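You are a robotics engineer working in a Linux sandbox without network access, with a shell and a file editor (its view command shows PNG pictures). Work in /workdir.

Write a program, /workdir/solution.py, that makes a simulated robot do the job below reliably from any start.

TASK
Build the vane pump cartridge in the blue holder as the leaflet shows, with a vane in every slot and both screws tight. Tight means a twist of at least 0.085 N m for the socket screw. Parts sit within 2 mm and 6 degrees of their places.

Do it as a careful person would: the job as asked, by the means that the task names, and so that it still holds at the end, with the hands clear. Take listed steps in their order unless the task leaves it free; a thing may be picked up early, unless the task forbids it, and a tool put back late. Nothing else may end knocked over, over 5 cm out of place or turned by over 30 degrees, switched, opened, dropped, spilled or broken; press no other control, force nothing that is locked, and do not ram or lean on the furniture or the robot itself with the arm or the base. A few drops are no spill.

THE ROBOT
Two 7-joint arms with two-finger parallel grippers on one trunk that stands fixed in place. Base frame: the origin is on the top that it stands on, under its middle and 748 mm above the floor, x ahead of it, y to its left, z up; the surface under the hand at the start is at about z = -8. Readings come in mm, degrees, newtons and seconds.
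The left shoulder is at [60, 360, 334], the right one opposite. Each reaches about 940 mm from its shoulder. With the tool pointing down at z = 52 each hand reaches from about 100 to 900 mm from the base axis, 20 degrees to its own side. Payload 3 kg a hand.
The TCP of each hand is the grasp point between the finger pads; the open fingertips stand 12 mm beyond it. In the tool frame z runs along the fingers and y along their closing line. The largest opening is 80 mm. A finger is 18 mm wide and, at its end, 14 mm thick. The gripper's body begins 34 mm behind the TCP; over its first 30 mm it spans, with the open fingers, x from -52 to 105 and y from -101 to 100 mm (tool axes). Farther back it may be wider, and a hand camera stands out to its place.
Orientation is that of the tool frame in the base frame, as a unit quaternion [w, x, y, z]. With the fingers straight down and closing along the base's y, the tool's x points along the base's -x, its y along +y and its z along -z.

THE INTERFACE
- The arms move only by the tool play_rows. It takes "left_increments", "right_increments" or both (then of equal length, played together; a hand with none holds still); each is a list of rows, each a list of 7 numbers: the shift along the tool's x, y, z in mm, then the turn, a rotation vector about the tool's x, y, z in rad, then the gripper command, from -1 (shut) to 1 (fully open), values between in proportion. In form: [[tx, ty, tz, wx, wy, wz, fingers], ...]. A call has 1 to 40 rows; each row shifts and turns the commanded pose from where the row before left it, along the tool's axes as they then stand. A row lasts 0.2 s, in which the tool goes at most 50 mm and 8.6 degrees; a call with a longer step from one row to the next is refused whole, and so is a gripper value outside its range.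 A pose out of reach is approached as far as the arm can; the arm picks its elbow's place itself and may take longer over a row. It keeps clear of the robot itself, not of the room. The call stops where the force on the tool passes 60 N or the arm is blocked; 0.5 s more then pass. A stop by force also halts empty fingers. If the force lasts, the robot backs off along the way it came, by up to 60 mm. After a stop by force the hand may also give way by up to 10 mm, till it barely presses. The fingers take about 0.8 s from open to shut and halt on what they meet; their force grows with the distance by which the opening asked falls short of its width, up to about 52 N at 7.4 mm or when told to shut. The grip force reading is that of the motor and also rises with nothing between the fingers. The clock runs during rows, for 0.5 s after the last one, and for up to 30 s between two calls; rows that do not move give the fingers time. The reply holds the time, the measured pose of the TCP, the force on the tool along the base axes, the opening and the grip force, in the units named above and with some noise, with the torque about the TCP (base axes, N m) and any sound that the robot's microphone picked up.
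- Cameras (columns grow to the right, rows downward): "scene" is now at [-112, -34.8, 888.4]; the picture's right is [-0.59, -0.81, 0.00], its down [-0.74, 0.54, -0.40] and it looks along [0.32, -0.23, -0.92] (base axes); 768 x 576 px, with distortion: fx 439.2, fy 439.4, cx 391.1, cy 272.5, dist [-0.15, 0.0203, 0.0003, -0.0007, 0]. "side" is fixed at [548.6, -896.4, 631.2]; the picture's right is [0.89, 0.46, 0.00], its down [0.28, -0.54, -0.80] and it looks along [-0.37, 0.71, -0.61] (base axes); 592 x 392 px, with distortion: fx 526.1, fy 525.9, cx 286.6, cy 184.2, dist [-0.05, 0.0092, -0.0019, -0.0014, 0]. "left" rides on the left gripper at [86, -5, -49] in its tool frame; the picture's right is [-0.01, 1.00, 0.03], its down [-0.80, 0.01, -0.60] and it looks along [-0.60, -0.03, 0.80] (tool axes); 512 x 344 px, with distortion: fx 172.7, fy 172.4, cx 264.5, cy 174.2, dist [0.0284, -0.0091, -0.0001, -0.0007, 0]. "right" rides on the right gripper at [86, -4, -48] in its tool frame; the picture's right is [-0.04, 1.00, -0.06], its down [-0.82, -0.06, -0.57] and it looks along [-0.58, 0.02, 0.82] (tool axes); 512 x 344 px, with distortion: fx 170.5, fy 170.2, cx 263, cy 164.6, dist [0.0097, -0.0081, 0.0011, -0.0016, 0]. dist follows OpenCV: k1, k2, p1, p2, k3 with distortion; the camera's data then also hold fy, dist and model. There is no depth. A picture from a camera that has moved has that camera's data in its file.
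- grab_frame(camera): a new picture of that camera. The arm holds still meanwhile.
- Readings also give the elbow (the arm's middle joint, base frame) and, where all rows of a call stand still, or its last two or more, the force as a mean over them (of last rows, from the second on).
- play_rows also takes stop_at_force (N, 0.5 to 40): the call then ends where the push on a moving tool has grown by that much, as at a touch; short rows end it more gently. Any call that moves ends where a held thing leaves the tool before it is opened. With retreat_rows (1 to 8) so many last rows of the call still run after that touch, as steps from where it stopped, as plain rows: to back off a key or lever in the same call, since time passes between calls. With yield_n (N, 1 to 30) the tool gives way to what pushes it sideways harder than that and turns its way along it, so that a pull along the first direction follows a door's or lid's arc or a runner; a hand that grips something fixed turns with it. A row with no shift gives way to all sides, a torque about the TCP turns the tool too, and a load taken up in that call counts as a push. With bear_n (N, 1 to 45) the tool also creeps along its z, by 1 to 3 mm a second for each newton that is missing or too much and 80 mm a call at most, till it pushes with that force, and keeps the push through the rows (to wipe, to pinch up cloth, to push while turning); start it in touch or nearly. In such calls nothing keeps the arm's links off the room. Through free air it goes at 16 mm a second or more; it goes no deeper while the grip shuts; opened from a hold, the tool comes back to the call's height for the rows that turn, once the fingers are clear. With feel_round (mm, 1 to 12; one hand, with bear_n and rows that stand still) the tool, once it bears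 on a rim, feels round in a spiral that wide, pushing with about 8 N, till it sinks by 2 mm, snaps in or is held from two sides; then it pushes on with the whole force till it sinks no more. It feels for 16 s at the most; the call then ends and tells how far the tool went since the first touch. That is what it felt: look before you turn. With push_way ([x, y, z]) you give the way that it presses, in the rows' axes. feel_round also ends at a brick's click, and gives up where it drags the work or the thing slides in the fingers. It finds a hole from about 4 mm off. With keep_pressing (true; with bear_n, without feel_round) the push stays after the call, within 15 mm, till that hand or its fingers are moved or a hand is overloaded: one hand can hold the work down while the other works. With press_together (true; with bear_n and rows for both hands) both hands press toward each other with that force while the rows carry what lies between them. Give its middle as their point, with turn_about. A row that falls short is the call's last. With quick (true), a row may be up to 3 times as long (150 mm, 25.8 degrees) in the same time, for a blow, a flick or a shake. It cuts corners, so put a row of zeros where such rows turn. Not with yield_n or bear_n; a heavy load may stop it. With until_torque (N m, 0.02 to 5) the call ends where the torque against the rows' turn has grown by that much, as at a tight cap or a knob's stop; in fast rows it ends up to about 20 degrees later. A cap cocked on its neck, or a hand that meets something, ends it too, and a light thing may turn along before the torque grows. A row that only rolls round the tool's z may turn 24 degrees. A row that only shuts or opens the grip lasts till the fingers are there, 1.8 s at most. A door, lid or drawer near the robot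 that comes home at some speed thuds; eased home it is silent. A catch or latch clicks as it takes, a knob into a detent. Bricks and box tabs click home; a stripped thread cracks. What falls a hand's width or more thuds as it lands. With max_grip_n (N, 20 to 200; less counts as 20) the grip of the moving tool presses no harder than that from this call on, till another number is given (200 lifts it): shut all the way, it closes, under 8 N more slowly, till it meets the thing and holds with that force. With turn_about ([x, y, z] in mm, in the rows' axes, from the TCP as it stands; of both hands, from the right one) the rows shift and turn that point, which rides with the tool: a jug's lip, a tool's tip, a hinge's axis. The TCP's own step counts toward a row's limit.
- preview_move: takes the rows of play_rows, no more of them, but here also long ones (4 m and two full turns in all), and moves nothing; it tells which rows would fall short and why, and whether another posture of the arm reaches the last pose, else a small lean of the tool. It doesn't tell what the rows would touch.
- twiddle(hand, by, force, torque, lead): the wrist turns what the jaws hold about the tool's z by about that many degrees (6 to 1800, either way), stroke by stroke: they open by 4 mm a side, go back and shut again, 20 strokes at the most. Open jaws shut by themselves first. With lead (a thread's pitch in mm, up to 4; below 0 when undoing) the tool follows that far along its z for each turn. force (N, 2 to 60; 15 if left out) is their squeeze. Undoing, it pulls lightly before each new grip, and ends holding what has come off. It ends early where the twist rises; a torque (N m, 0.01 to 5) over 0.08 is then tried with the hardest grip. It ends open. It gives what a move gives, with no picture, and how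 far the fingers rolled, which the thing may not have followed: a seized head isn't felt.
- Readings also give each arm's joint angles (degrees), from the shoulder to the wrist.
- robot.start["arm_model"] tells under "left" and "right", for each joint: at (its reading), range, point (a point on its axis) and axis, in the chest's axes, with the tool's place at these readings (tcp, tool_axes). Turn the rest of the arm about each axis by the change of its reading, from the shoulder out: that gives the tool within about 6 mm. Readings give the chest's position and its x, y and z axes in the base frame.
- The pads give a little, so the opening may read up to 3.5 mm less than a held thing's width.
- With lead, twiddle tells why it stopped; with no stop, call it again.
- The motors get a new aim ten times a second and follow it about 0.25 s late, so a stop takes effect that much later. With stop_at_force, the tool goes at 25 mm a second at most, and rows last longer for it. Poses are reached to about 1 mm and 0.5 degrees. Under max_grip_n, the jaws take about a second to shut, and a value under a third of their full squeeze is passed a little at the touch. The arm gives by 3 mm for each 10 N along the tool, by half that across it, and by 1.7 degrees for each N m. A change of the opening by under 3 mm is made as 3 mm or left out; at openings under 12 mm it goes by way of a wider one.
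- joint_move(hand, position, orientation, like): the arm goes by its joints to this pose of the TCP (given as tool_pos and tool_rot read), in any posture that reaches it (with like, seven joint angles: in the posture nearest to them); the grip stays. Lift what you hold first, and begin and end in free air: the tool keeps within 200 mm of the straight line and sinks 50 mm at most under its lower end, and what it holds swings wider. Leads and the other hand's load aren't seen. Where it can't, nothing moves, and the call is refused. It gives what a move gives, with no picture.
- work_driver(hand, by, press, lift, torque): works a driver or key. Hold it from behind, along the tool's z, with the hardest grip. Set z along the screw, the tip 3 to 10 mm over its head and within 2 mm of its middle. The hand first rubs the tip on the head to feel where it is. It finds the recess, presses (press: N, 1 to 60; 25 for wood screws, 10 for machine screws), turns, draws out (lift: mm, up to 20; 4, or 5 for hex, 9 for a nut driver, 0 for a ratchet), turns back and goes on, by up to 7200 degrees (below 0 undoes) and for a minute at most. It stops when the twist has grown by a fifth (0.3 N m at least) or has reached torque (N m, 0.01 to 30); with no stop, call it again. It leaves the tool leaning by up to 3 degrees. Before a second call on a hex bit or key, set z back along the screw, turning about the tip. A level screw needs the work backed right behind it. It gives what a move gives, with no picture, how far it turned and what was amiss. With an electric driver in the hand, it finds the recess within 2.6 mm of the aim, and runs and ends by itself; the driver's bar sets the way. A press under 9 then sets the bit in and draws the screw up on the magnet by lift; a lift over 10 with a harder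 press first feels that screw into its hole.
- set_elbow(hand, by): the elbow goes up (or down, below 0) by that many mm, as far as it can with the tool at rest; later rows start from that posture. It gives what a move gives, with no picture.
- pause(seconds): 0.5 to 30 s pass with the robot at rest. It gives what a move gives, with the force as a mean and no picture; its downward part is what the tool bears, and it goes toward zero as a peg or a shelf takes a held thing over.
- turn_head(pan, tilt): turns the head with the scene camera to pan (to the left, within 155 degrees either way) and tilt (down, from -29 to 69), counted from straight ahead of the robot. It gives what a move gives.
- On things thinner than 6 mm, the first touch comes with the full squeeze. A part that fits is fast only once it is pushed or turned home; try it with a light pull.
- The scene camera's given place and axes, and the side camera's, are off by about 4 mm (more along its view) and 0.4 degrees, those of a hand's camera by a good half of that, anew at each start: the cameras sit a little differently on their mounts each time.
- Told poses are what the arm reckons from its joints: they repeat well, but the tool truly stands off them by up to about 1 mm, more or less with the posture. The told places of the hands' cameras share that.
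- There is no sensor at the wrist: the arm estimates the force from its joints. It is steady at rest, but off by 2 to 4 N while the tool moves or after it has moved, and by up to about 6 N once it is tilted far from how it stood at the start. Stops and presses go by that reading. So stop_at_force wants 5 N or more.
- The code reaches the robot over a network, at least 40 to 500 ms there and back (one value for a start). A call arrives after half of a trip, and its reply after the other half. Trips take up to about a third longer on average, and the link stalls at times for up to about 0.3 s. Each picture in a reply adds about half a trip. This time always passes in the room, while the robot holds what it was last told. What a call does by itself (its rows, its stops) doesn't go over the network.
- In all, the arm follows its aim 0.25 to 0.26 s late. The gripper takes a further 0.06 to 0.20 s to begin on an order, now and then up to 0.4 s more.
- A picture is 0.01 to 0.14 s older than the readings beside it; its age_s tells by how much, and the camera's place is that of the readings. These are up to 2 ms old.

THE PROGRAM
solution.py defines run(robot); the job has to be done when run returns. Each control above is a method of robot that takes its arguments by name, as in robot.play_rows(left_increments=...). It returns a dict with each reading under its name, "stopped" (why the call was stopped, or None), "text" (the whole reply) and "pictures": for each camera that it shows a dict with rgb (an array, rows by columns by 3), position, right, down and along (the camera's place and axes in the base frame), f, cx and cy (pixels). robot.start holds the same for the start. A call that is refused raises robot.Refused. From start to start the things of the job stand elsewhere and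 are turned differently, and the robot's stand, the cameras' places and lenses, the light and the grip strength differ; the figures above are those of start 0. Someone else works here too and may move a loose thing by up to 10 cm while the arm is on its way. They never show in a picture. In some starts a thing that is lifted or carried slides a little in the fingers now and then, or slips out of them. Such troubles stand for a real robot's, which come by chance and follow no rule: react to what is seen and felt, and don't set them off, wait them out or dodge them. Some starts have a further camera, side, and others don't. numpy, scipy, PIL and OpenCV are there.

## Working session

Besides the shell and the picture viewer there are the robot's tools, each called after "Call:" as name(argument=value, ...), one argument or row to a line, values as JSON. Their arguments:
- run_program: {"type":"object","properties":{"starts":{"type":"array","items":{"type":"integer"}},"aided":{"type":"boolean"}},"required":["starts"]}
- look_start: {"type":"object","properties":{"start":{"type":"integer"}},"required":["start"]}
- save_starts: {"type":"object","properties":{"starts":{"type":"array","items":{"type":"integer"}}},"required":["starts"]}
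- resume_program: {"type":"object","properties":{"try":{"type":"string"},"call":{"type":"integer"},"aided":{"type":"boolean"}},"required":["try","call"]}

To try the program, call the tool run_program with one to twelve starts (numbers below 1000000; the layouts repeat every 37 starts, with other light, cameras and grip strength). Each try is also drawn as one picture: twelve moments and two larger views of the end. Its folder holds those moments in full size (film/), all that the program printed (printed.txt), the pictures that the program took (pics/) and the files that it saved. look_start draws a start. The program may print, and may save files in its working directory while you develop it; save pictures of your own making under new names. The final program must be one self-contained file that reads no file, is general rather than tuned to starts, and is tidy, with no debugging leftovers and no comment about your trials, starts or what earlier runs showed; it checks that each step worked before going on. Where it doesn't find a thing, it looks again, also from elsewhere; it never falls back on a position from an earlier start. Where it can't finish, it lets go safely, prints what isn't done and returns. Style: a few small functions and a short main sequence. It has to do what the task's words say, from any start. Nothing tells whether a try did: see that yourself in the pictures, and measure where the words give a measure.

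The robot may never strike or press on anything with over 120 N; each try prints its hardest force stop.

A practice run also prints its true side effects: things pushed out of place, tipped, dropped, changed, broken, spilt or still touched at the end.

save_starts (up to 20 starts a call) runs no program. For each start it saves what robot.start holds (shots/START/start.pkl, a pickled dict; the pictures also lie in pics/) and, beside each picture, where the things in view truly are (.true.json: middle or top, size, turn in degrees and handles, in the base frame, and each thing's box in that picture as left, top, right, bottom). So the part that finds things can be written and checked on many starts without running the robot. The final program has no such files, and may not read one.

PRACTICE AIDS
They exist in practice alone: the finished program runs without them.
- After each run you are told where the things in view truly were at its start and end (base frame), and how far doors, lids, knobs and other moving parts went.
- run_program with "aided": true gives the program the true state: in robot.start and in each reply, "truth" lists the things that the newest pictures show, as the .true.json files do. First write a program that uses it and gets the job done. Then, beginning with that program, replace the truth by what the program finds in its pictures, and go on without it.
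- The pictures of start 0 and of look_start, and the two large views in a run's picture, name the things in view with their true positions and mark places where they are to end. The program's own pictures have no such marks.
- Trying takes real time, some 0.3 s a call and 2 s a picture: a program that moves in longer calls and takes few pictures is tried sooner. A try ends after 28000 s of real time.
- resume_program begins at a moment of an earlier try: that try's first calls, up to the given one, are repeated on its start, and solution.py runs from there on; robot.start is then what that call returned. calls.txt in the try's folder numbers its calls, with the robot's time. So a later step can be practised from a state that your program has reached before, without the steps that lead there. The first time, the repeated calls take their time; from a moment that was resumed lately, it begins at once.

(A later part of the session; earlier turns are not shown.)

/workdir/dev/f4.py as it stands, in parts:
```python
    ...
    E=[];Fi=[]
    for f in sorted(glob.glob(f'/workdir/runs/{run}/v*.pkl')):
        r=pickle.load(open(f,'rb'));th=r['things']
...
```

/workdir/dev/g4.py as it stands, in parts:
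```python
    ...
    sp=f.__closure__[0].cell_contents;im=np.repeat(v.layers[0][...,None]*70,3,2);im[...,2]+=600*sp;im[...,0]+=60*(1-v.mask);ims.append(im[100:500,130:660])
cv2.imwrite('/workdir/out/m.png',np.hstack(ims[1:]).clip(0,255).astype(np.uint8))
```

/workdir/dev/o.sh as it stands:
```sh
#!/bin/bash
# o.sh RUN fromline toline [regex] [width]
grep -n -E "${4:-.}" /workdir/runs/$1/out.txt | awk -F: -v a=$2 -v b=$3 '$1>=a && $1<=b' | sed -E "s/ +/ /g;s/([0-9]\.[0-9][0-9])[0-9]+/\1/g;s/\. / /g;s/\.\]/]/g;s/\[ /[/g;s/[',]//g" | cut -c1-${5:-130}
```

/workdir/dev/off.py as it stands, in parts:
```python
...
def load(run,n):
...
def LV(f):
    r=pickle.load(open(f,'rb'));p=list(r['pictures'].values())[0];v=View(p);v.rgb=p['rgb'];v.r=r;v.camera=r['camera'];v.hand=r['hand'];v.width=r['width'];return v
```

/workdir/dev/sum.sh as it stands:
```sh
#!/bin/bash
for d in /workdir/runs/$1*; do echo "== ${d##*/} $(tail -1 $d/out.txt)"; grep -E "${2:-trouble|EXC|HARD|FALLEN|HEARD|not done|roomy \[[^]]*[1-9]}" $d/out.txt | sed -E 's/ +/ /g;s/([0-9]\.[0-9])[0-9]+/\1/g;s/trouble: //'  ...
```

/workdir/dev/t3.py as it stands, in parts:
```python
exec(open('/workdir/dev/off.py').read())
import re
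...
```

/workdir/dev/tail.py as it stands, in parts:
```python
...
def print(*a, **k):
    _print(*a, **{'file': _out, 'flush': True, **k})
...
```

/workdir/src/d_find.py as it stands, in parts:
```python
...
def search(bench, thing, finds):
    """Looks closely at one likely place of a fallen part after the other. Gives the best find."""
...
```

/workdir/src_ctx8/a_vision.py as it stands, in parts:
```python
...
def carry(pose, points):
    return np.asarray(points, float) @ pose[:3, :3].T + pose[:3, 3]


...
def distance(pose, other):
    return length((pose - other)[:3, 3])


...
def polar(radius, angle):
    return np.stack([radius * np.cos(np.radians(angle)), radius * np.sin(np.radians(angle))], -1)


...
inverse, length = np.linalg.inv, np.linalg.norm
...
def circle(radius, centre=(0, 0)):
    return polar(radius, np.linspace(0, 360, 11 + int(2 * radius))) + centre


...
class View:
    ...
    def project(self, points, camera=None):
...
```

```bash
cd /workdir; dev/sum.sh 053
```

```text
== 053_start113 calls 698 cpu 67
the rotor slipped out of the fingers
FALLEN rotor 153 [200. 22. 0. -91.] [42. 0.] err [ 51. 111. -10.] 0
the fingers met something on their way to the rotor
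FALLEN rotor 177 [200. 22. 0. 85.] [38. -0.] err [ 51. 111. -10.] 0
the fingers met something on their way to the rotor
FALLEN rotor 238 [199. 23. 0. 56.] [36. -0.] err [ 52. 110. -9.] 0
the fingers met something on their way to the rotor
FALLEN rotor 299 [251. 133. 0. -17.] sq err [-0. -0. -1.] 0
roomy [ 5. -19. 0. 0.] 8
== 053_start114 calls 568 cpu 31
the dowel slipped out of the fingers
FALLEN lying dowel 98 [ 329. -174. 0. 4.] sq err [0. 1. 1.] 90
the vane slipped out of the fingers
FALLEN flat vane 329 [ 291. -297. 24. -33.] [ 7. -15.] err [-5. -3. -5.] 47
FALLEN vane 360 [367. -53. 0. 48.] sq err [-5. -3. 1.] 25
2x the vane does not go into its place
the vane block is not where it was
2x the vane does not go into its place
stopped, as the vane does not go into its place; not done: vanes, pressure plate, screws, tighten the screws, put the key back
== 053_start116 calls 643 cpu 41
2x the vane block is not where it was
4x the vane does not go into its place
stopped, as the vane does not go into its place; not done: vanes, pressure plate, screws, tighten the screws, put the key back
== 053_start117 calls 544 cpu 17
a screw is not yet tight after 0 degrees more
a screw is not yet tight after 563 degrees more
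== 053_start119 calls 515 cpu 17
== 053_start120 calls 622 cpu 28
FALLEN rotor 158 [195. 2. 0. -45.] sq err [-1. 1. 1.] 0
the pressure plate is not where it was
2x a screw is not yet tight after 0 degrees more
a screw is not yet tight after 761 degrees more
3x a screw is not yet tight after 0 degrees more
stopped, as a screw is not yet tight after 0 degrees more; not done: tighten the screws, put the key back
== 053_start121 calls 714 cpu 32
FALLEN port plate 69 [345. 175. 0. 45.] sq err [ 0. -1. -1.] 0
the dowel slipped out of the fingers
FALLEN lying dowel 159 [367. -57. 0. -83.] sq err [ 0. -0. -0.] 90
FALLEN lying dowel 195 [343. 175. 0. -1.] sq err [ 1. -0. -0.] 90
a screw is not yet tight after 807 degrees more
a screw is not yet tight after 364 degrees more
a screw is not yet tight after 141 degrees more
a screw is not yet tight after 81 degrees more
a screw is not yet tight after 373 degrees more
== 053_start122 calls 633 cpu 25
 #182 HEARD thud
the cam ring slipped out of the fingers
FALLEN cam ring 201 [296. -14. 0. -29.] sq err [-0. 0. 0.] 0
a screw is not yet tight after 1096 degrees more
a screw is not yet tight after 371 degrees more
== 053_start124 calls 863 cpu 81
 #91 HEARD thud
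the dowel slipped out of the fingers
FALLEN lying dowel 110 [370. -36. 0. -86.] sq err [-0. 0. -0.] 90
2x the right hand was stopped on its way to [ 746. -517. 79.]
FALLEN lying dowel 239 [445. -25. 0. 1.] sq err [ 0. -1. -0.] 90
the rotor is not where it was
FALLEN rotor 355 [118. 55. 0. 20.] sq err [ 1. -0. 0.] 0
a screw is not yet tight after 0 degrees more
a screw is not yet tight after 1664 degrees more
2x a screw is not yet tight after 0 degrees more
a screw is not yet tight after 1024 degrees more
a screw is not yet tight after 0 degrees more
a screw is not yet tight after 21 degrees more
== 053_start125 calls 713 cpu 25
roomy [ 19. 53. 0. -20.] 10
a screw is not yet tight after 1300 degrees more
2x a screw is not yet tight after 0 degrees more
a screw is not yet tight after 1732 degrees more
a screw is not yet tight after 341 degrees more
a screw is not yet tight after 0 degrees more
a screw is not yet tight after 706 degrees more
a screw is not yet tight after 276 degrees more
a screw is not yet tight after 0 degrees more
a screw is not yet tight after 671 degrees more
a screw is not yet tight after 525 degrees more
== 053_start129 calls 733 cpu 69
FALLEN port plate 88 [295. 75. 0. 90.] sq err [1. 0. 0.] 0
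the port plate slipped out of the fingers
FALLEN port plate 152 [ 171. 129. 0. -142.] [90. 0.] err [ 0. -0. 0.] 90
FALLEN port plate 177 [174. 134. 0. 53.] sq err [ 0. -1. 0.] 0
roomy [22. 56. 0. -0.] 9
a screw is not yet tight after 0 degrees more
a screw is not yet tight after 975 degrees more
a screw is not yet tight after 0 degrees more
a screw is not yet tight after 421 degrees more
== 053_start145 calls 579 cpu 40
a screw is not yet tight after 111 degrees more
4x a screw is not yet tight after 0 degrees more
stopped, as a screw is not yet tight after 0 degrees more; not done: tighten the screws, put the key back
```

```bash
cd /workdir; for s in 145 120; do echo == $s; n=$(grep -n "plan key" runs/053_start$s/out.txt | head -1 | cut -d: -f1); dev/o.sh 053_start$s $n 900 . 130 | grep -v "mark " | head -50; done
```

```text
== 145
162:plan key 1.0 (right False [0.0 0.0 0.0 0.0])
163:#471 locate pin block 0.71 0.75 moved [-0.9 0.1 0 0.1]
164: held 15.6 [0.7 -0 0.3 -0.4]
167: TRUE 482 [-0.4 -1.4] 6.3 0
168: #487 work_driver 544.0
169: driven [338.1 -213.8 150.7 -101.6 -1.1 1 ]
170: #489 work_driver 271.0
171: driven [340.1 -213.5 146 -100.9 -1.3 0.3]
172: #491 work_driver 674.0
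173: driven [339.4 -212.2 143.3 -101.9 -2.7 0 ]
174: #493 work_driver the twist has grown 27.0
175: driven [340.3 -212.4 136.1 37.8 -2 -0.8]
176: #495 work_driver the twist has grown 5.0
177: driven [340.3 -212.4 136 30.8 -2 -0.8]
178: TRUE 497 [-1.4 -1.4] 0.3 0
181: TRUE 502 [-1.1 -1.9] 6.3 0
182: #506 work_driver 111.0
183: driven [303.4 -180.6 147.9 -89.7 -2.3 -1 ]
184: #508 work_driver the arm has no room here 0.0
185: driven [302.3 -180.7 142.2 87.4 -3.1 -1.6]
186: TRUE 510 [-1.1 -1.9] 4.3 0
187:trouble: a screw is not yet tight after 111 degrees more
190: TRUE 516 [-1.2 -1.8] 4.3 0
191: #522 work_driver the arm has no room here 0.0
192: driven [302.6 -180.8 142.9 127.8 -2.8 -1.6]
193: TRUE 524 [-1.2 -1.8] 4.3 0
194:trouble: a screw is not yet tight after 0 degrees more
197: TRUE 530 [-2 -2] 4.3 0
198: #534 work_driver the bit has found no recess 0.0
199: driven [310.7 -180.5 140.8 92.4 -3.1 -1.2]
200: TRUE 536 [-2 -2] 4.3 0
201:trouble: a screw is not yet tight after 0 degrees more
204: TRUE 543 [-1 -1.4] 4.3 0
205: #547 work_driver the bit has found no recess 0.0
206: driven [305.1 -183.2 144 128.4 -2.6 -1.5]
207: TRUE 549 [-1 -0.4] 4.3 0
208:trouble: a screw is not yet tight after 0 degrees more
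211: TRUE 556 [-2.1 -1.1] 4.3 0
212: #560 work_driver the bit has found no recess 0.0
213: driven [304.7 -181.7 143.9 139.9 -2.9 -1.3]
214: TRUE 562 [-2.1 -2.1] 4.3 0
215:trouble: a screw is not yet tight after 0 degrees more
216:stopped as a screw is not yet tight after 0 degrees more; not done: tighten the screws put the key back
217:#565 locate pin block 0.82 0.85 moved [0.4 0.6 0 -0.1]
218: #570 play_rows 6 (right hand): it sank and bears again or is held from two None
219: down 22 [0.9 0.8 -0.7 0.2]
220: top 1.94
221:calls 579 cpu 40
== 120
163:plan key 1.9 (right False [0.0 0.0 0.0 0.0])
164:#507 locate pin block 0.6 0.57 moved [-1.3 -0.6 0 0.1]
165: held 15.5 [0.4 -0.3 0.2 -0.3]
168: TRUE 518 [-0.4 0.8] 6.5 0
169: #522 work_driver the bit has found no recess 0.0
170: driven [341.2 -212.3 145.7 -143.8 -1.1 1.5]
171: TRUE 524 [-0.4 0.8] 6.5 0
172:trouble: a screw is not yet tight after 0 degrees more
175: TRUE 529 [-0.2 0.8] 6.5 0
176: #533 work_driver 411.0
177: driven [334.3 -211.1 147.6 -106.2 -0.7 0.3]
178: #535 work_driver 675.0
179: driven [335.2 -211.2 145.5 -93.8 -0.6 -0.5]
180: #537 work_driver 170.0
181: driven [335.4 -210.7 143 -98.6 -0.9 -0.5]
182: #539 work_driver the twist has grown 521.0
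183: driven [334.7 -210.3 135.5 92.8 -1.3 -0.4]
184: #541 work_driver the twist has grown 5.0
185: driven [335 -209.9 135.5 84.7 -1.3 -0.4]
186: TRUE 543 [-1.2 -0.2] 0.5 0
189: TRUE 548 [-0.5 0.6] 6.5 0
190: #551 work_driver the arm has no room here 0.0
191: driven [297 -178.4 141.5 136.4 -1.5 -0.9]
192: TRUE 553 [-0.5 0.6] 6.5 0
193:trouble: a screw is not yet tight after 0 degrees more
196: TRUE 559 [-0.1 0.9] 6.5 0
197: #562 work_driver 761.0
198: driven [296.5 -179.5 145.8 -88.9 -1.6 -0.7]
199: #564 work_driver the arm has no room here 0.0
200: driven [296.2 -179.6 139.1 49.8 -2 -0.6]
201: TRUE 567 [-0.1 -0.1] 3.5 0
202:trouble: a screw is not yet tight after 761 degrees more
205: TRUE 572 [0.2 1.3] 3.5 0
206: #575 work_driver the arm has no room here 0.0
207: driven [297 -179.9 138.5 91 -1.7 -0.3]
208: TRUE 577 [0.2 0.3] 3.5 0
209:trouble: a screw is not yet tight after 0 degrees more
212: TRUE 583 [0.2 0.4] 3.5 0
213: #587 work_driver the arm has no room here 0.0
214: driven [297 -179.9 139.7 97.9 -1.7 -0.4]
215: TRUE 590 [0.2 1.4] 2.5 0
216:trouble: a screw is not yet tight after 0 degrees more
219: TRUE 597 [0.2 1.3] 2.5 0
220: #600 work_driver the arm has no room here 0.0
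221: driven [296.9 -179.8 137.7 56.9 -1.9 -0.4]
222: TRUE 603 [0.2 1.3] 2.5 0
223:trouble: a screw is not yet tight after 0 degrees more
224:stopped as a screw is not yet tight after 0 degrees more; not done: tighten the screws put the key back
225:#606 locate pin block 0.78 0.83 moved [0.9 -0.4 0 -0.3]
226: down 22 [-0.2 -0 -0.4 -0 ]
```

```bash
cd /workdir; grep -h work_driver runs/053_start145/log.txt | sed -E "s/\{'hand': '(left|right)'[^}]*\}/\1/;s/'//g" | cut -c1-420 | head -12
```

```text
487 705.4 work_driver right [338.1, -213.8, 150.7] [-0.2, 0.8, -0.4] 15.6 [-4.8, -23.3, 41.5, 170.3, 27.6, 30.6, 111.5] {turned: 544.0} 
489 753.6 work_driver right [340.1, -213.5, 146.0] [0.2, -0.1, -0.5] 15.6 [-2.9, -20.7, 38.2, 170.0, 23.8, 29.3, 113.2] {turned: 271.0} 
491 811.9 work_driver right [339.4, -212.2, 143.3] [-1.6, 0.8, -0.9] 15.8 [-8.4, -21.0, 44.9, 169.1, 25.6, 30.7, 113.6] {turned: 674.0} 
493 857.8 work_driver right [340.3, -212.4, 136.1] [0.4, 0.1, 0.3] 15.6 [19.2, -15.8, 11.0, 172.4, 6.7, 21.1, -14.2] {stopped: the twist has grown, turned: 27.0} 
495 867.7 work_driver right [340.3, -212.4, 136.0] [-0.9, -0.2, 1.2] 15.6 [17.9, -15.8, 12.6, 172.4, 7.4, 21.1, -7.4] {stopped: the twist has grown, turned: 5.0} 
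506 948.8 work_driver right [303.4, -180.6, 147.9] [-0.2, 0.4, 1.0] 15.6 [-14.5, -35.3, 64.8, 168.7, 49.1, 42.3, 93.3] {turned: 111.0} 
508 1015.2 work_driver right [302.3, -180.7, 142.2] [-0.3, 0.8, -0.1] 15.6 [15.4, -21.9, 29.3, 174.6, 29.3, 24.2, -70.9] {stopped: the arm has no room here, turned: 0.0} 
522 1086.5 work_driver right [302.6, -180.8, 142.9] [-0.9, -0.7, 1.6] 15.6 [23.4, -20.5, 17.2, 174.0, 20.5, 25.5, -106.7] {stopped: the arm has no room here, turned: 0.0} 
534 1163.7 work_driver right [310.7, -180.5, 140.8] [0.0, -1.0, 1.3] 15.6 [20.1, -19.1, 20.8, 173.6, 22.0, 22.9, -72.5] {stopped: the bit has found no recess, turned: 0.0} 
547 1240.6 work_driver right [305.1, -183.2, 144.0] [-0.7, 1.3, 1.4] 15.6 [25.0, -20.5, 14.2, 174.0, 17.8, 25.5, -106.0] {stopped: the bit has found no recess, turned: 0.0} 
560 1318.5 work_driver right [304.7, -181.7, 143.9] [-0.8, -0.7, 0.7] 15.6 [28.8, -19.9, 9.1, 173.5, 14.1, 26.1, -115.1] {stopped: the bit has found no recess, turned: 0.0} 
```

```bash
cd /workdir; cat > dev/t2.py <<'E'
import glob,re,collections,ast
import numpy as np
rows=[]
for f in sorted(glob.glob('runs/0[345]*/log.txt')):
    L=open(f).read().split('\n');seq=[]
    for i,l in enumerate(L):
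        if ' work_driver ' in l:
            h='left' if "'left'" in l else 'right'
            g=re.findall(r'\[([-0-9., ]+)\]',l);pos=np.array(eval(g[0]));q=eval(g[2])
            g0=re.findall(r'\[([-0-9., ]+)\]',L[i-1]);q0=eval(g0[2]) if len(g0)>2 else [0]*7
            r=np.hypot(pos[0]-60,pos[1]-(360 if h=='left' else -360))
            o='N' if 'no recess' in l else 'R' if 'no room' in l else 'T' if 'twist has' in l else '?' if 'stopped' in l else '.'
            first=' work_driver ' not in L[i-2]
            rows.append((f,h,r,q0,o,first,float(re.search(r"turned': ([-0-9.]+)",l).group(1))))
            seq.append((' %s%d:'%(h[0],r) if first else '')+o)
            if o=='?': print(l[-200:])
    if seq: print(f[5:-8],''.join(seq))
for h in ('left','right'):
  for lo,hi in ((0,330),(330,370),(370,420),(420,480),(480,560),(560,900)):
    R=[x for x in rows if x[1]==h and lo<=x[2]<hi]
    if R: print(h,lo,len(R),collections.Counter(x[4] for x in R),np.mean([x[6] for x in R if x[4]=='.']).round())
E
python3 dev/t2.py | cut -c1-200
```

```text
', 'by': 7200, 'press': 10, 'lift': 5, 'torque': 1.0} [312.3, -16.5, 135.1] [-1.3, 0.2, 0.8] 15.8 [42.1, 1.5, 11.5, 151.8, 0.8, 26.3, -85.2] {'stopped': 'the grip bears no more twist', 'turned': 5.0} 
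031_start16  r422:. r422:. r422:. r423:T r424:T r425:T r426:T r426:?
037_start11  r309:....TT r306:....TTT
037_start13  l427:N l424:.N l424:..TT l465:....TT
037_start18  r302:...TT r334:..TT
037_start2  r437:...TT r401:..TT
045_start54  l417:...N l416:TT l458:N l459:N l462:N l459:N
045_start59  l599:N l598:..TT l551:...TT
': 7200, 'press': 10, 'lift': 5, 'torque': 0.25} [202.2, -28.3, 133.4] [0.0, -0.4, 1.3] 16.0 [-47.5, -2.9, 118.1, 150.8, 5.2, 32.4, -184.6] {'stopped': 'the bit has left its recess', 'turned': 436.0} 
046_start54  l415:.. l415:..? l417:N l419:TTT l462:... l462:..TT
048_start100  l438:...TT l483:...TT
048_start107  l585:..TT l539:...TT
048_start78  l414:...TTT l370:....TT
048_start83  r314:N
048_start89  r327:N r324:..TT r317:..TT
048_start90  l502:N l497:...TT l454:..TT
048_start91  l417:..TT l463:...TT
049_start104  l447:...TT l497:N l493:...TT
049_start74  l639:..TT l591:..TT
049_start75  r347:...TT r322:....TT
049_start81  r312:....TT r325:...TT
049_start95  l481:..TT l435:...TT
049_start97  l422:....TT l380:....TT
049_start99  r366:..TT r407:..TT
053_start113  r437:...TT r401:....TT
053_start117  l395:....TT l442:N l438:...N l439:.TT
053_start119  r456:...TT r414:...TT
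053_start120  r317:N r312:...TT r298:R r297:.R r297:R r297:R r297:R
7200, 'press': 10, 'lift': 5, 'torque': 0.25} [290.7, -34.2, 129.9] [-1.4, 1.7, 0.5] 15.3 [31.9, -1.4, 23.1, 157.0, -1.2, 23.6, 49.8] {'stopped': 'the work gives way under the push', 'turned': 203.0} 
053_start121  r397:.? r399:.N r401:N r398:.N r397:..N r397:.TT r356:...TT
053_start122  r305:....TT r308:..N r306:.R r308:TT
053_start124  l428:N l423:....N l427:.TT l467:N l469:N l469:....N l469:N l469:.N l466:.TT
, 'press': 10, 'lift': 5, 'torque': 0.25} [203.0, -112.4, 124.1] [0.2, 0.1, -1.2] 15.7 [17.8, 20.3, 52.1, 137.8, -26.8, 32.3, -115.0] {'stopped': 'the work gives way under the push', 'turned': 341.0} 
 'press': 10, 'lift': 5, 'torque': 0.25} [202.9, -117.4, 120.4] [-0.5, -0.7, -1.2] 15.7 [4.5, 37.5, 67.4, 131.7, -49.2, 48.6, -143.7] {'stopped': 'the work gives way under the push', 'turned': 706.0} 
 7200, 'press': 10, 'lift': 5, 'torque': 0.25} [202.3, -120.3, 131.8] [-0.8, -0.9, -0.2] 15.7 [5.8, 32.2, 66.7, 133.0, -47.2, 45.5, -175.3] {'stopped': 'the bit has left its recess', 'turned': 276.0} 
7200, 'press': 10, 'lift': 5, 'torque': 0.25} [201.2, -117.5, 126.9] [-0.2, 0.3, -2.3] 15.7 [5.9, 33.3, 65.9, 132.5, -43.8, 46.0, -137.6] {'stopped': 'the bit has slid off the head', 'turned': 671.0} 
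: 7200, 'press': 10, 'lift': 5, 'torque': 0.25} [201.4, -119.3, 132.8] [1.0, -0.1, -1.5] 15.7 [2.0, 38.7, 71.6, 132.0, -54.5, 51.4, -178.3] {'stopped': 'the bit has left its recess', 'turned': 211.0} 
053_start125  l544:..N l547:N l546:N l544:.TT l499:... l493:? l498:N l498:? l500:? l501:N l497:? l501:T? l499:TT
053_start129  r333:....TT r301:R r299:...N r301:R r298:.N r302:T.TT
053_start145  r314:...TT r302:.R r301:R r308:N r302:N r302:N
left 330 2 Counter({'.': 1, 'T': 1}) 401.0
left 370 41 Counter({'.': 23, 'T': 15, 'N': 2, '?': 1}) 486.0
left 420 84 Counter({'.': 45, 'T': 24, 'N': 15}) 350.0
left 480 52 Counter({'.': 23, 'T': 17, 'N': 7, '?': 5}) 494.0
left 560 17 Counter({'.': 8, 'T': 8, 'N': 1}) 699.0
right 0 93 Counter({'.': 46, 'T': 28, 'R': 10, 'N': 9}) 462.0
right 330 24 Counter({'.': 14, 'T': 10}) 480.0
right 370 32 Counter({'.': 17, 'T': 10, 'N': 4, '?': 1}) 441.0
right 420 23 Counter({'.': 12, 'T': 10, '?': 1}) 554.0
```

```bash
cd /workdir; cat > dev/t2.py <<'E'
exec(open('/workdir/dev/off.py').read())
from PIL import Image
import re,os
ims=[]
for run in sys.argv[1:]:
    row=[]
    S=sorted(int(f[-8:-4]) for f in glob.glob(f'/workdir/runs/{run}/s*.pkl'))
    for f in sorted(glob.glob(f'/workdir/runs/{run}/v*.pkl')):
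        r=pickle.load(open(f,'rb'))
        if not 14.5<r['width']<16.6 or distance(r['things']['key'],r['hand'])>80 or r['things']['pressure plate'][2,3]<30: continue
        v=LV(f);K=r['things']['key'];seat=inverse(r['hand'])@K
        p=v.project(carry(v.hand,[[0,0,-70]]))[0].round().astype(int);h=20;s=5
        im=np.array(Image.fromarray(v.rgb).crop((p[0]-h*3//4,p[1]-h,p[0]+h*3//4,p[1]+h)).resize((2*h*s*3//4,2*h*s),Image.BICUBIC))
        im=np.clip(im*(150/im.mean())*0.7,0,255).astype(np.uint8)
        for q in v.project(carry(K,np.c_[polar(2.5,np.arange(0,360,30)),np.zeros(12)])):
            cv2.circle(im,tuple(((q-p+[h*3//4,h]+.5)*s).astype(int).tolist()),1,(255,0,0),-1)
        cv2.putText(im,f[-7:-4]+' %.1f'%seat[0,3],(2,12),0,.45,(0,255,255),1)
        row.append(im)
    row=(row+[row[0]*0]*10)[:10]
    ims.append(np.hstack(row))
Image.fromarray(np.vstack(ims)).save('/workdir/out/m.png')
E
python3 dev/t2.py 053_start145 053_start124 053_start125 053_start121 053_start117
```

```text
(no output)
```

View /workdir/out/m.png

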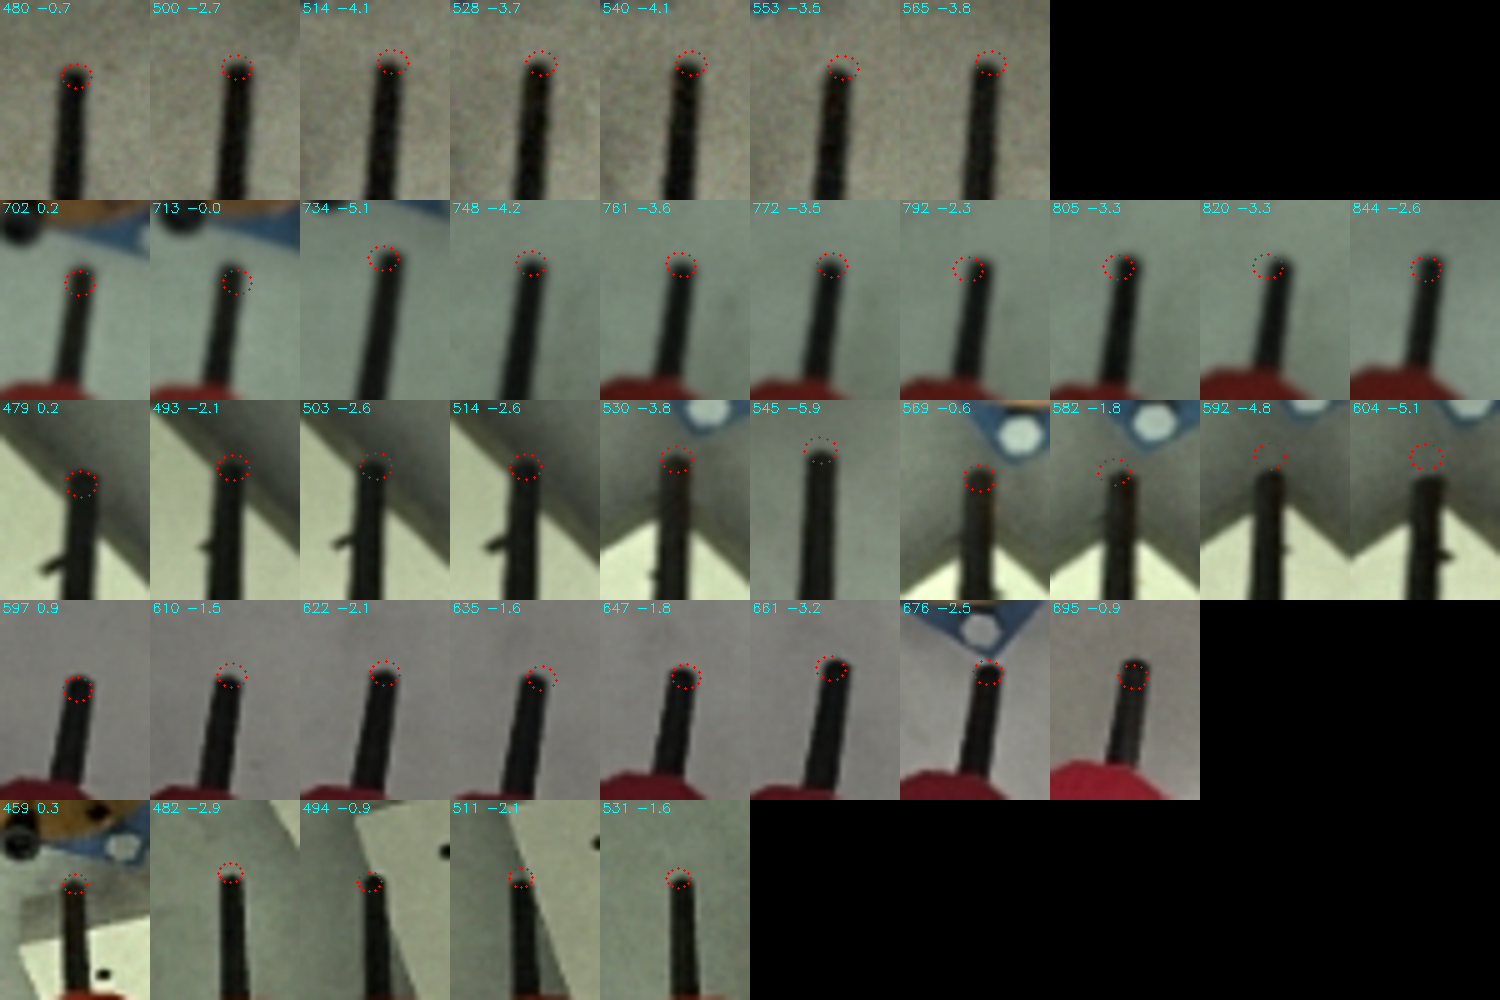

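```bash
cd /workdir; n=$(grep -n "trouble" runs/053_start116/out.txt | head -1 | cut -d: -f1); dev/o.sh 053_start116 $((n-12)) 900 . 130 | head -64
```

```text
107: TRUE 297 [2.1 -0.7] 1.2 0
108:plan vane 7.9 (right False [0.0 0.0 0.0 0.0])
109:#301 locate vane block 0.77 0.64 moved [-0.7 -0.2 0 -0.3]
110: held 2.1 [-0 0.2 0.7 0.3]
111:#312 mark holder 0.42 [1.7 0.9 -0 ]
112: mark rotor 0.77 [-0.6 0.4 0.1]
113: INHAND [-1.1 -0 1.6] 0
114: down 0.16 [0.1 0 19.1 -0.1]
115: TRUE 322 [-0.8 -0.6] 1.2 0
116:plan vane 7.7 (left False [0.0 0.0 180.0 0.0])
117:#330 locate vane block 0.58 0.24 moved [1.5 -1.6 0 -0.1]
118:#333 locate vane block 0.75 0.38 moved [1.4 -1.9 0 -0.2]
119:trouble: the vane block is not where it was
120:survey {vane : (0.77 408 -306 -66) pin b: (0.79 498 -214 -25) press: (0.71 180 -60 74)}
121:plan vane 7.7 (left False [0.0 0.0 180.0 0.0])
122:#342 locate vane block 0.52 0.12 moved [3.1 -0 0 -0.1]
123:#345 locate vane block 0.66 0.36 moved [3.4 -0 0 -0.2]
124:trouble: the vane block is not where it was
125:survey {vane : (0.77 408 -306 -66) pin b: (0.79 498 -214 -25) press: (0.71 180 -60 74)}
126:survey {vane : (0.77 406 -308 -66) pin b: (0.79 498 -214 -25) press: (0.71 180 -60 74)}
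127:survey {vane : (0.79 408 -304 -66) pin b: (0.81 498 -212 -25) press: (0.71 180 -60 74)}
128:#359survey {vane : (0.79 408 -304 -66) pin b: (0.81 498 -212 -25) press: (0.71 180 -60 74)}
129:#362survey {vane : (0.79 408 -304 -66) pin b: (0.81 498 -212 -25) press: (0.71 180 -60 74)}
130:#366survey {vane : (0.79 408 -304 -66) pin b: (0.81 498 -212 -25) press: (0.71 180 -60 74)}
131:#369survey {vane : (0.79 408 -304 -66) pin b: (0.81 498 -212 -25) press: (0.71 180 -60 74)}
132:plan vane 7.6 (left False [0.0 0.0 180.0 0.0])
133:#376 locate vane block 0.57 0.26 moved [4.5 -1 0 -0.1]
134:#379 locate vane block 0.65 0.45 moved [4.8 -0.8 0 -0.1]
135: held 2.1 [0 0.2 0.4 -0.5]
136:#389 mark holder 0.35 [1.1 -1.6 -0.4]
137: mark rotor 0.21 [-0.2 -0.3 -0.6]
138: INHAND [-0.2 -0.3 1.7] 0
139: down 0.33 [1 -0.9 18.5 0.1]
140: TRUE 401 [-1.6 -2.1] 1.2 0
141:plan vane 6.8 (left False [0.0 0.0 180.0 0.0])
142:#404 locate vane block 0.68 0.3 moved [0.3 -1.1 0 -0.2]
143:#407 locate vane block 0.77 0.43 moved [0.2 -0.7 0 -0.2]
144: held 2.2 [-0.5 -0.1 -0.3 -0.4]
145:#416 mark holder 0.47 [0.4 -0.9 -0.1]
146: mark rotor 0.77 [0.6 -0.9 -0.6]
147: INHAND [-1.1 0.1 2.2] 0
148:trouble: the vane does not go into its place
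149:#460 mark holder 0.45 [-0.1 -0.2 -0 ]
150: mark rotor 0.8 [0 0.4 -0.9]
151: INHAND [-1.1 0.1 1.8] 0
152:trouble: the vane does not go into its place
153:#505 locate vane block 0.71 0.22 moved [0.2 -0.2 0 -0.1]
154:#508 locate vane block 0.78 0.49 moved [0.1 0.3 0 -0.1]
155: INHAND [-1.8 -0.3 1.1] 0
156: down 9 [0 0.4 -0.1 0 ]
157: top 2.47
158:plan vane 6.8 (left False [0.0 0.0 180.0 0.0])
159:#524 locate vane block 0.69 0.26 moved [0.6 -0.2 0 -0 ]
160:#527 locate vane block 0.77 0.46 moved [-0 0.2 0 -0 ]
161: held 2.2 [0.8 -0.1 -0.4 -0.3]
162:#537 mark holder 0.46 [0.1 0 -0 ]
163: mark rotor 0.81 [-0.2 0.1 0.6]
164: INHAND [-1 -0.9 1.3] 0
165:trouble: the vane does not go into its place
166:#584 mark holder 0.43 [-0.1 0.1 -0 ]
167: mark rotor 0.79 [0 -0 0.5]
168: INHAND [-1 -0.8 1.9] 0
169:trouble: the vane does not go into its place
170:stopped as the vane does not go into its place; not done: vanes pressure plate screws tighten the screws put the key back
```

```bash
cd /workdir; n=$(grep -n "vane slipped" runs/053_start114/out.txt | head -1 | cut -d: -f1); dev/o.sh 053_start114 $((n-2)) 900 . 150 | grep -v "mark " | head -48
```

```text
96:#302 locate vane block 0.62 0.52 moved [0.1 0.3 0 0.1]
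97: held 1.9 [0.4 -0.1 0.2 -0.3]
98:trouble: the vane slipped out of the fingers
99: leads (291 -305 0.71) (263 -247 0.12) (207 -85 0.16) (149 0 0.13)
100:#319#322#325#329 spot (0.83 vane 298 -280 27 13 -3 8) (0.69 vane 300 -307 27 16 -1 2) (0.66 flat vane 291 -298 27 -33 7 -15)
101: trust 1.46
102:FALLEN flat vane 329 [291 -297 24 -33] [7 -15] err [-5 -3 -5] 47
103:plan flat vane 3.5 (left False [-1.0 -6.0 -97.0 -5.0])
104: held 3.0 [0.8 0 0.7 0.1]
105: leads (370 -50 0.69) (284 -234 0.7) (272 -278 0.74) (328 -290 0.72) (324 -242 0.62)
106:#350#353#356#360 spot (0.95 vane 369 -53 1 48 -5 -5) (0.68 flat vane 369 -53 7 48 6 -14) (0.65 vane on edge 368 -52 3 35 -1 21)
107: trust 1.74
108:FALLEN vane 360 [367 -53 0 48] sq err [-5 -3 1] 25
109:plan vane 4.0 (left False [0.0 0.0 180.0 0.0])
110:#363 locate vane 0.61 0.62 moved [-1.8 1 0 -7.2]
111:plan vane 4.0 (left False [0.0 0.0 180.0 0.0])
112:#366 locate vane 0.62 0.5 moved [0.7 -0.3 0 -1.5]
113: held 2.3 [0.1 -0.1 -0.1 0.5]
116: INHAND [3.3 0.3 0.7] 25
117:trouble: the vane does not go into its place
120: INHAND [3.1 -0.3 0.6] 24
121:trouble: the vane does not go into its place
122:#472 locate vane block 0.09 0.16 moved [-1.7 -24.4 0 0.2]
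123:#476 locate vane block 0.08 0.16 moved [-2.5 -24.1 0 2.3]
124:trouble: the vane block is not where it was
125:survey {vane : (0.76 318 -288 -32) pin b: (0.75 470 -218 -45) press: (0.62 26 174 29)}
126:#485 locate vane block 0.77 0.64 moved [0.8 -0.5 0 -0.8]
127: INHAND [3.6 -0.4 0 ] 24
128: #494 play_rows None
129: down 9 [0.9 -2 10.8 -1 ]
130: #496 play_rows None
131: down 9 [3.4 1 10.4 0.1]
132: #498 play_rows None
133: down 9 [0.8 5.3 9.4 0.2]
134:trouble: the vane does not go into its place
137: INHAND [3.2 0.5 0.2] 25
138:trouble: the vane does not go into its place
139:stopped as the vane does not go into its place; not done: vanes pressure plate screws tighten the screws put the key back
140:#549 locate vane block 0.75 0.53 moved [5.1 7.8 0 1.9]
141: INHAND [3.3 -0.8 0.3] 25
142: #555 play_rows None
143: down 9 [-0.2 -1.8 10.2 -0.9]
144: #557 play_rows None
145: down 9 [1.5 1.2 10 0.3]
146: #559 play_rows None
147: down 9 [4 6.2 9.4 0.3]
148:calls 568 cpu 31
```

```bash
cd /workdir; grep -h calib runs/053_start116/out.txt | cut -c1-150;  grep -h calib runs/05*/out.txt runs/04[89]*/out.txt | sed -E 's/.*calib //;s/ +/ /g;s/\[ /[/g;s/ \]/]/g' | awk '{print $1,$2,$5,$7,$8,$9,$10,$11,$12,$13}' | paste - - | head -40; cat > dev/t2.py <<'E'
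exec(open('/workdir/dev/off.py').read())
from PIL import Image
ims=[]
for run,n in (('053_start116',416),('053_start116',404),('053_start116',312),('053_start114',549)):
    v=LV(f'/workdir/runs/{run}/v{n:04d}.pkl')
    ims.append(np.array(Image.fromarray(v.rgb).crop((140,10,390,260)).resize((625,625),Image.BICUBIC)))
Image.fromarray(np.vstack([np.hstack(ims[:2]),np.hstack(ims[2:])])).save('/workdir/out/m.png')
E
python3 dev/t2.py
```

```text
#9#13#17calib left 0.0 [ 293.1 -146.8   -2.1  -44.2] [ 1.5 -0.5  4.   0.4 -0.2  0.3] 0.59
#25#29#33calib right 0.0 [ 293.  -144.3   -4.2  -44. ] [-2.  -0.4 -1.9  0.2  0.3 -0.5] 0.61
left 0.0 -10.6 [-0.9 1.6 -0.4 0.2 0.1 -0.4] 0.68	right 0.0 -9.3 [-1.6 2.4 1. 0.2 0.1 0.1] 0.62
left 0.0 -0.9 [0. -0.1 -0.2 0.1 -0.1 0.] 0.63	right 0.0 -2.1 [-0.9 -0.1 0.5 -0.2 0. 0.1] 0.6
left 0.0 -2.1 [1.5 -0.5 4. 0.4 -0.2 0.3] 0.59	right 0.0 -4.2 [-2. -0.4 -1.9 0.2 0.3 -0.5] 0.61
left 0.0 -7.4 [0.4 0.3 0. -0.1 0.2 0.2] 0.69	right 0.0 -8.5 [-0.9 -0.1 2.3 -0. 0.1 -0.3] 0.64
left 0.0 -9.5 [0.9 1.4 1.2 -0.1 0.3 0.2] 0.69	right 0.0 -9.5 [-4. 0.1 1.3 0. -0.1 -0.1] 0.68
left 0.0 -3.4 [-1.9 0.7 0.4 0. 0.2 0.] 0.62	right 0.0 -4.5 [1.8 0.6 2.5 -0.1 0.1 -0.] 0.64
left 0.0 -7.5 [-1.3 0.9 -0.2 -0.1 0.4 0.3] 0.72	right 0.0 -7.4 [-0.7 1.5 -0.7 -0.2 0.2 0.] 0.67
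left 0.0 -4.5 [0.3 0.6 0.4 -0.1 0.1 0.] 0.63	right 0.0 -4.5 [-1.7 0.8 0.7 0.1 0.9 -0.] 0.6
left 0.0 -6.4 [-0. -1.6 3.1 0.3 -0.1 0.] 0.63	right 0.0 -6.3 [-0.5 0.9 -6.8 -0.1 -0.2 -0.3] 0.64
left 0.0 -4.8 [1.6 -0.1 0.4 -0.1 0.1 -0.] 0.68	right 7.999999999999998 -5.7 [-1.3 2.8 -1.5 0. 0.3 -0.] 0.7
left 0.0 -5.7 [-0.5 -3.1 2.3 0.2 0.2 -0.1] 0.72	right 0.0 -5.4 [2.9 -1.3 1.2 -0. -0.1 0.1] 0.67
left 0.0 -3.1 [-1.1 -0.7 -0.6 0.2 0.1 -0.4] 0.65	right 0.0 -3.3 [-3.4 0.9 -1. -0. 0.3 -0.1] 0.64
left False -7.2 [-0.5 1.1 2.6 0.1 0.1 0.1] 0.67	right False -7.3 [0.2 1.8 -1. -0. 0.1 -0.1] 0.65
left False -0.6 [-1.7 -0.6 1.2 -0.1 0.2 0.2] 0.71	right False -0.8 [-2.5 -1.5 2.1 0. 0.1 -0.1] 0.67
left False -7.9 [-0.4 0.3 -3.1 -0.1 0. 0.1] 0.72	right False -8.1 [1.8 1.2 4.7 0.1 0.4 0.1] 0.68
left False -1.7 [0.2 0.5 2.2 0. -0.2 -0.] 0.63	right True -1.8 [2.4 2.3 -2.8 0.1 -0.3 -0.1] 0.68
left False -9.1 [1.7 -0. -2.1 -0.2 -0.2 -0.2] 0.57	right True -8.5 [-3.2 -0. -2. 0.2 0.3 -0.4] 0.64
left False -4.2 [1.2 -1.7 1.6 -0.3 0.2 0.1] 0.69	right False -3.4 [-1. 2.7 -4.1 -0.3 -0. -0.1] 0.61
left False -5.1 [0.5 0.8 -3.3 -0.1 0.3 0.1] 0.65	right False -4.3 [0.5 1. 2.3 -0. 0.3 0.2] 0.65
left False -5.6 [-0.5 0.5 7.6 0.2 0. -0.] 0.59	right False -5.1 [0.3 -0. -0. 0.2 0. 0.1] 0.63
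left False -1.9 [-0.4 -2.4 -0.9 -0.1 0.2 -0.] 0.66	right False -1.5 [-1.5 1.1 5.8 0.1 0. -0.2] 0.68
left False -7.5 [0.8 1.7 -0.2 0. 0.3 -0.] 0.68	right False -7.5 [1.6 0.5 -2.7 -0. 0. -0.1] 0.67
left False -3.5 [1.5 0.3 1.7 -0.3 0.2 0.4] 0.66	right False -4.3 [-1.5 1. -1.1 0.1 -0.4 -0.1] 0.69
left False -1.5 [-2.4 -0.7 -0.3 -0.1 0.1 -0.1] 0.74	left 0.0 -0.6 [-1.7 -0.6 1.3 -0. 0.2 0.2] 0.71
right 7.999999999999998 -1.1 [-2.8 -1.4 1.9 -0. 0.3 -0.] 0.68	left 0.0 -7.8 [-0.3 0.4 -3.2 -0. 0. 0.1] 0.73
right 0.0 -8.2 [2. 1. 4.6 0.2 0.3 -0.] 0.68	left 0.0 -2.8 [-1.8 -0.4 -2.5 -0.2 0.3 0.3] 0.67
right 0.0 -3.9 [0.1 0.1 0.3 -0.1 0.4 0.1] 0.65	left 0.0 -8.9 [1. 0. -2.2 -0.3 0.2 -0.1] 0.57
right 8.00000000000001 -9.1 [-2.9 0.1 -2.1 0.1 0.2 -0.3] 0.65	left 0.0 -3.1 [0.7 -1. 2.7 0.1 -0. -0.] 0.66
right 0.0 -3.6 [-0.4 1.4 -4.8 -0.2 0.2 -0.2] 0.68	left 0.0 -5.1 [-1.2 -0.6 -0.6 -0. 0.1 -0.1] 0.66
right 0.0 -5.1 [0.1 -1. -4.1 -0.2 0.2 -0.] 0.84	left 0.0 -5.1 [0.7 0.8 -3.4 -0. 0.2 0.1] 0.64
right 0.0 -4.3 [0.7 1.1 2.2 0. 0.3 0.2] 0.65	left 0.0 -5.6 [-0.5 0.5 7.5 0.2 0. 0.] 0.59
right 0.0 -5.2 [0.2 0. 0.1 0.2 0.1 0.1] 0.66	left 0.0 -8.4 [0.8 -0.5 -0.4 0.2 0.1 0.1] 0.66
right 0.0 -8.5 [-1.1 0.5 1.7 0. 0.4 -0.3] 0.72	left 0.0 -1.9 [-2.7 -0.9 -0.1 -0.2 0.3 -0.3] 0.74
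right 16.00000000000001 -1.9 [-1.2 -0.3 -0. 0.1 0.1 -0.2] 0.68	left 0.0 -6.3 [1.1 0.2 0.7 -0.2 -0. 0.1] 0.66
right 0.0 -7.6 [-0.1 0.1 -0.9 0.2 -0.2 0.] 0.67	left 0.0 -8.9 [0.5 0.1 -1.8 0. 0.1 -0.1] 0.68
right 0.0 -10.1 [0.6 1.4 -4.5 0.3 0.1 0.1] 0.62	
```

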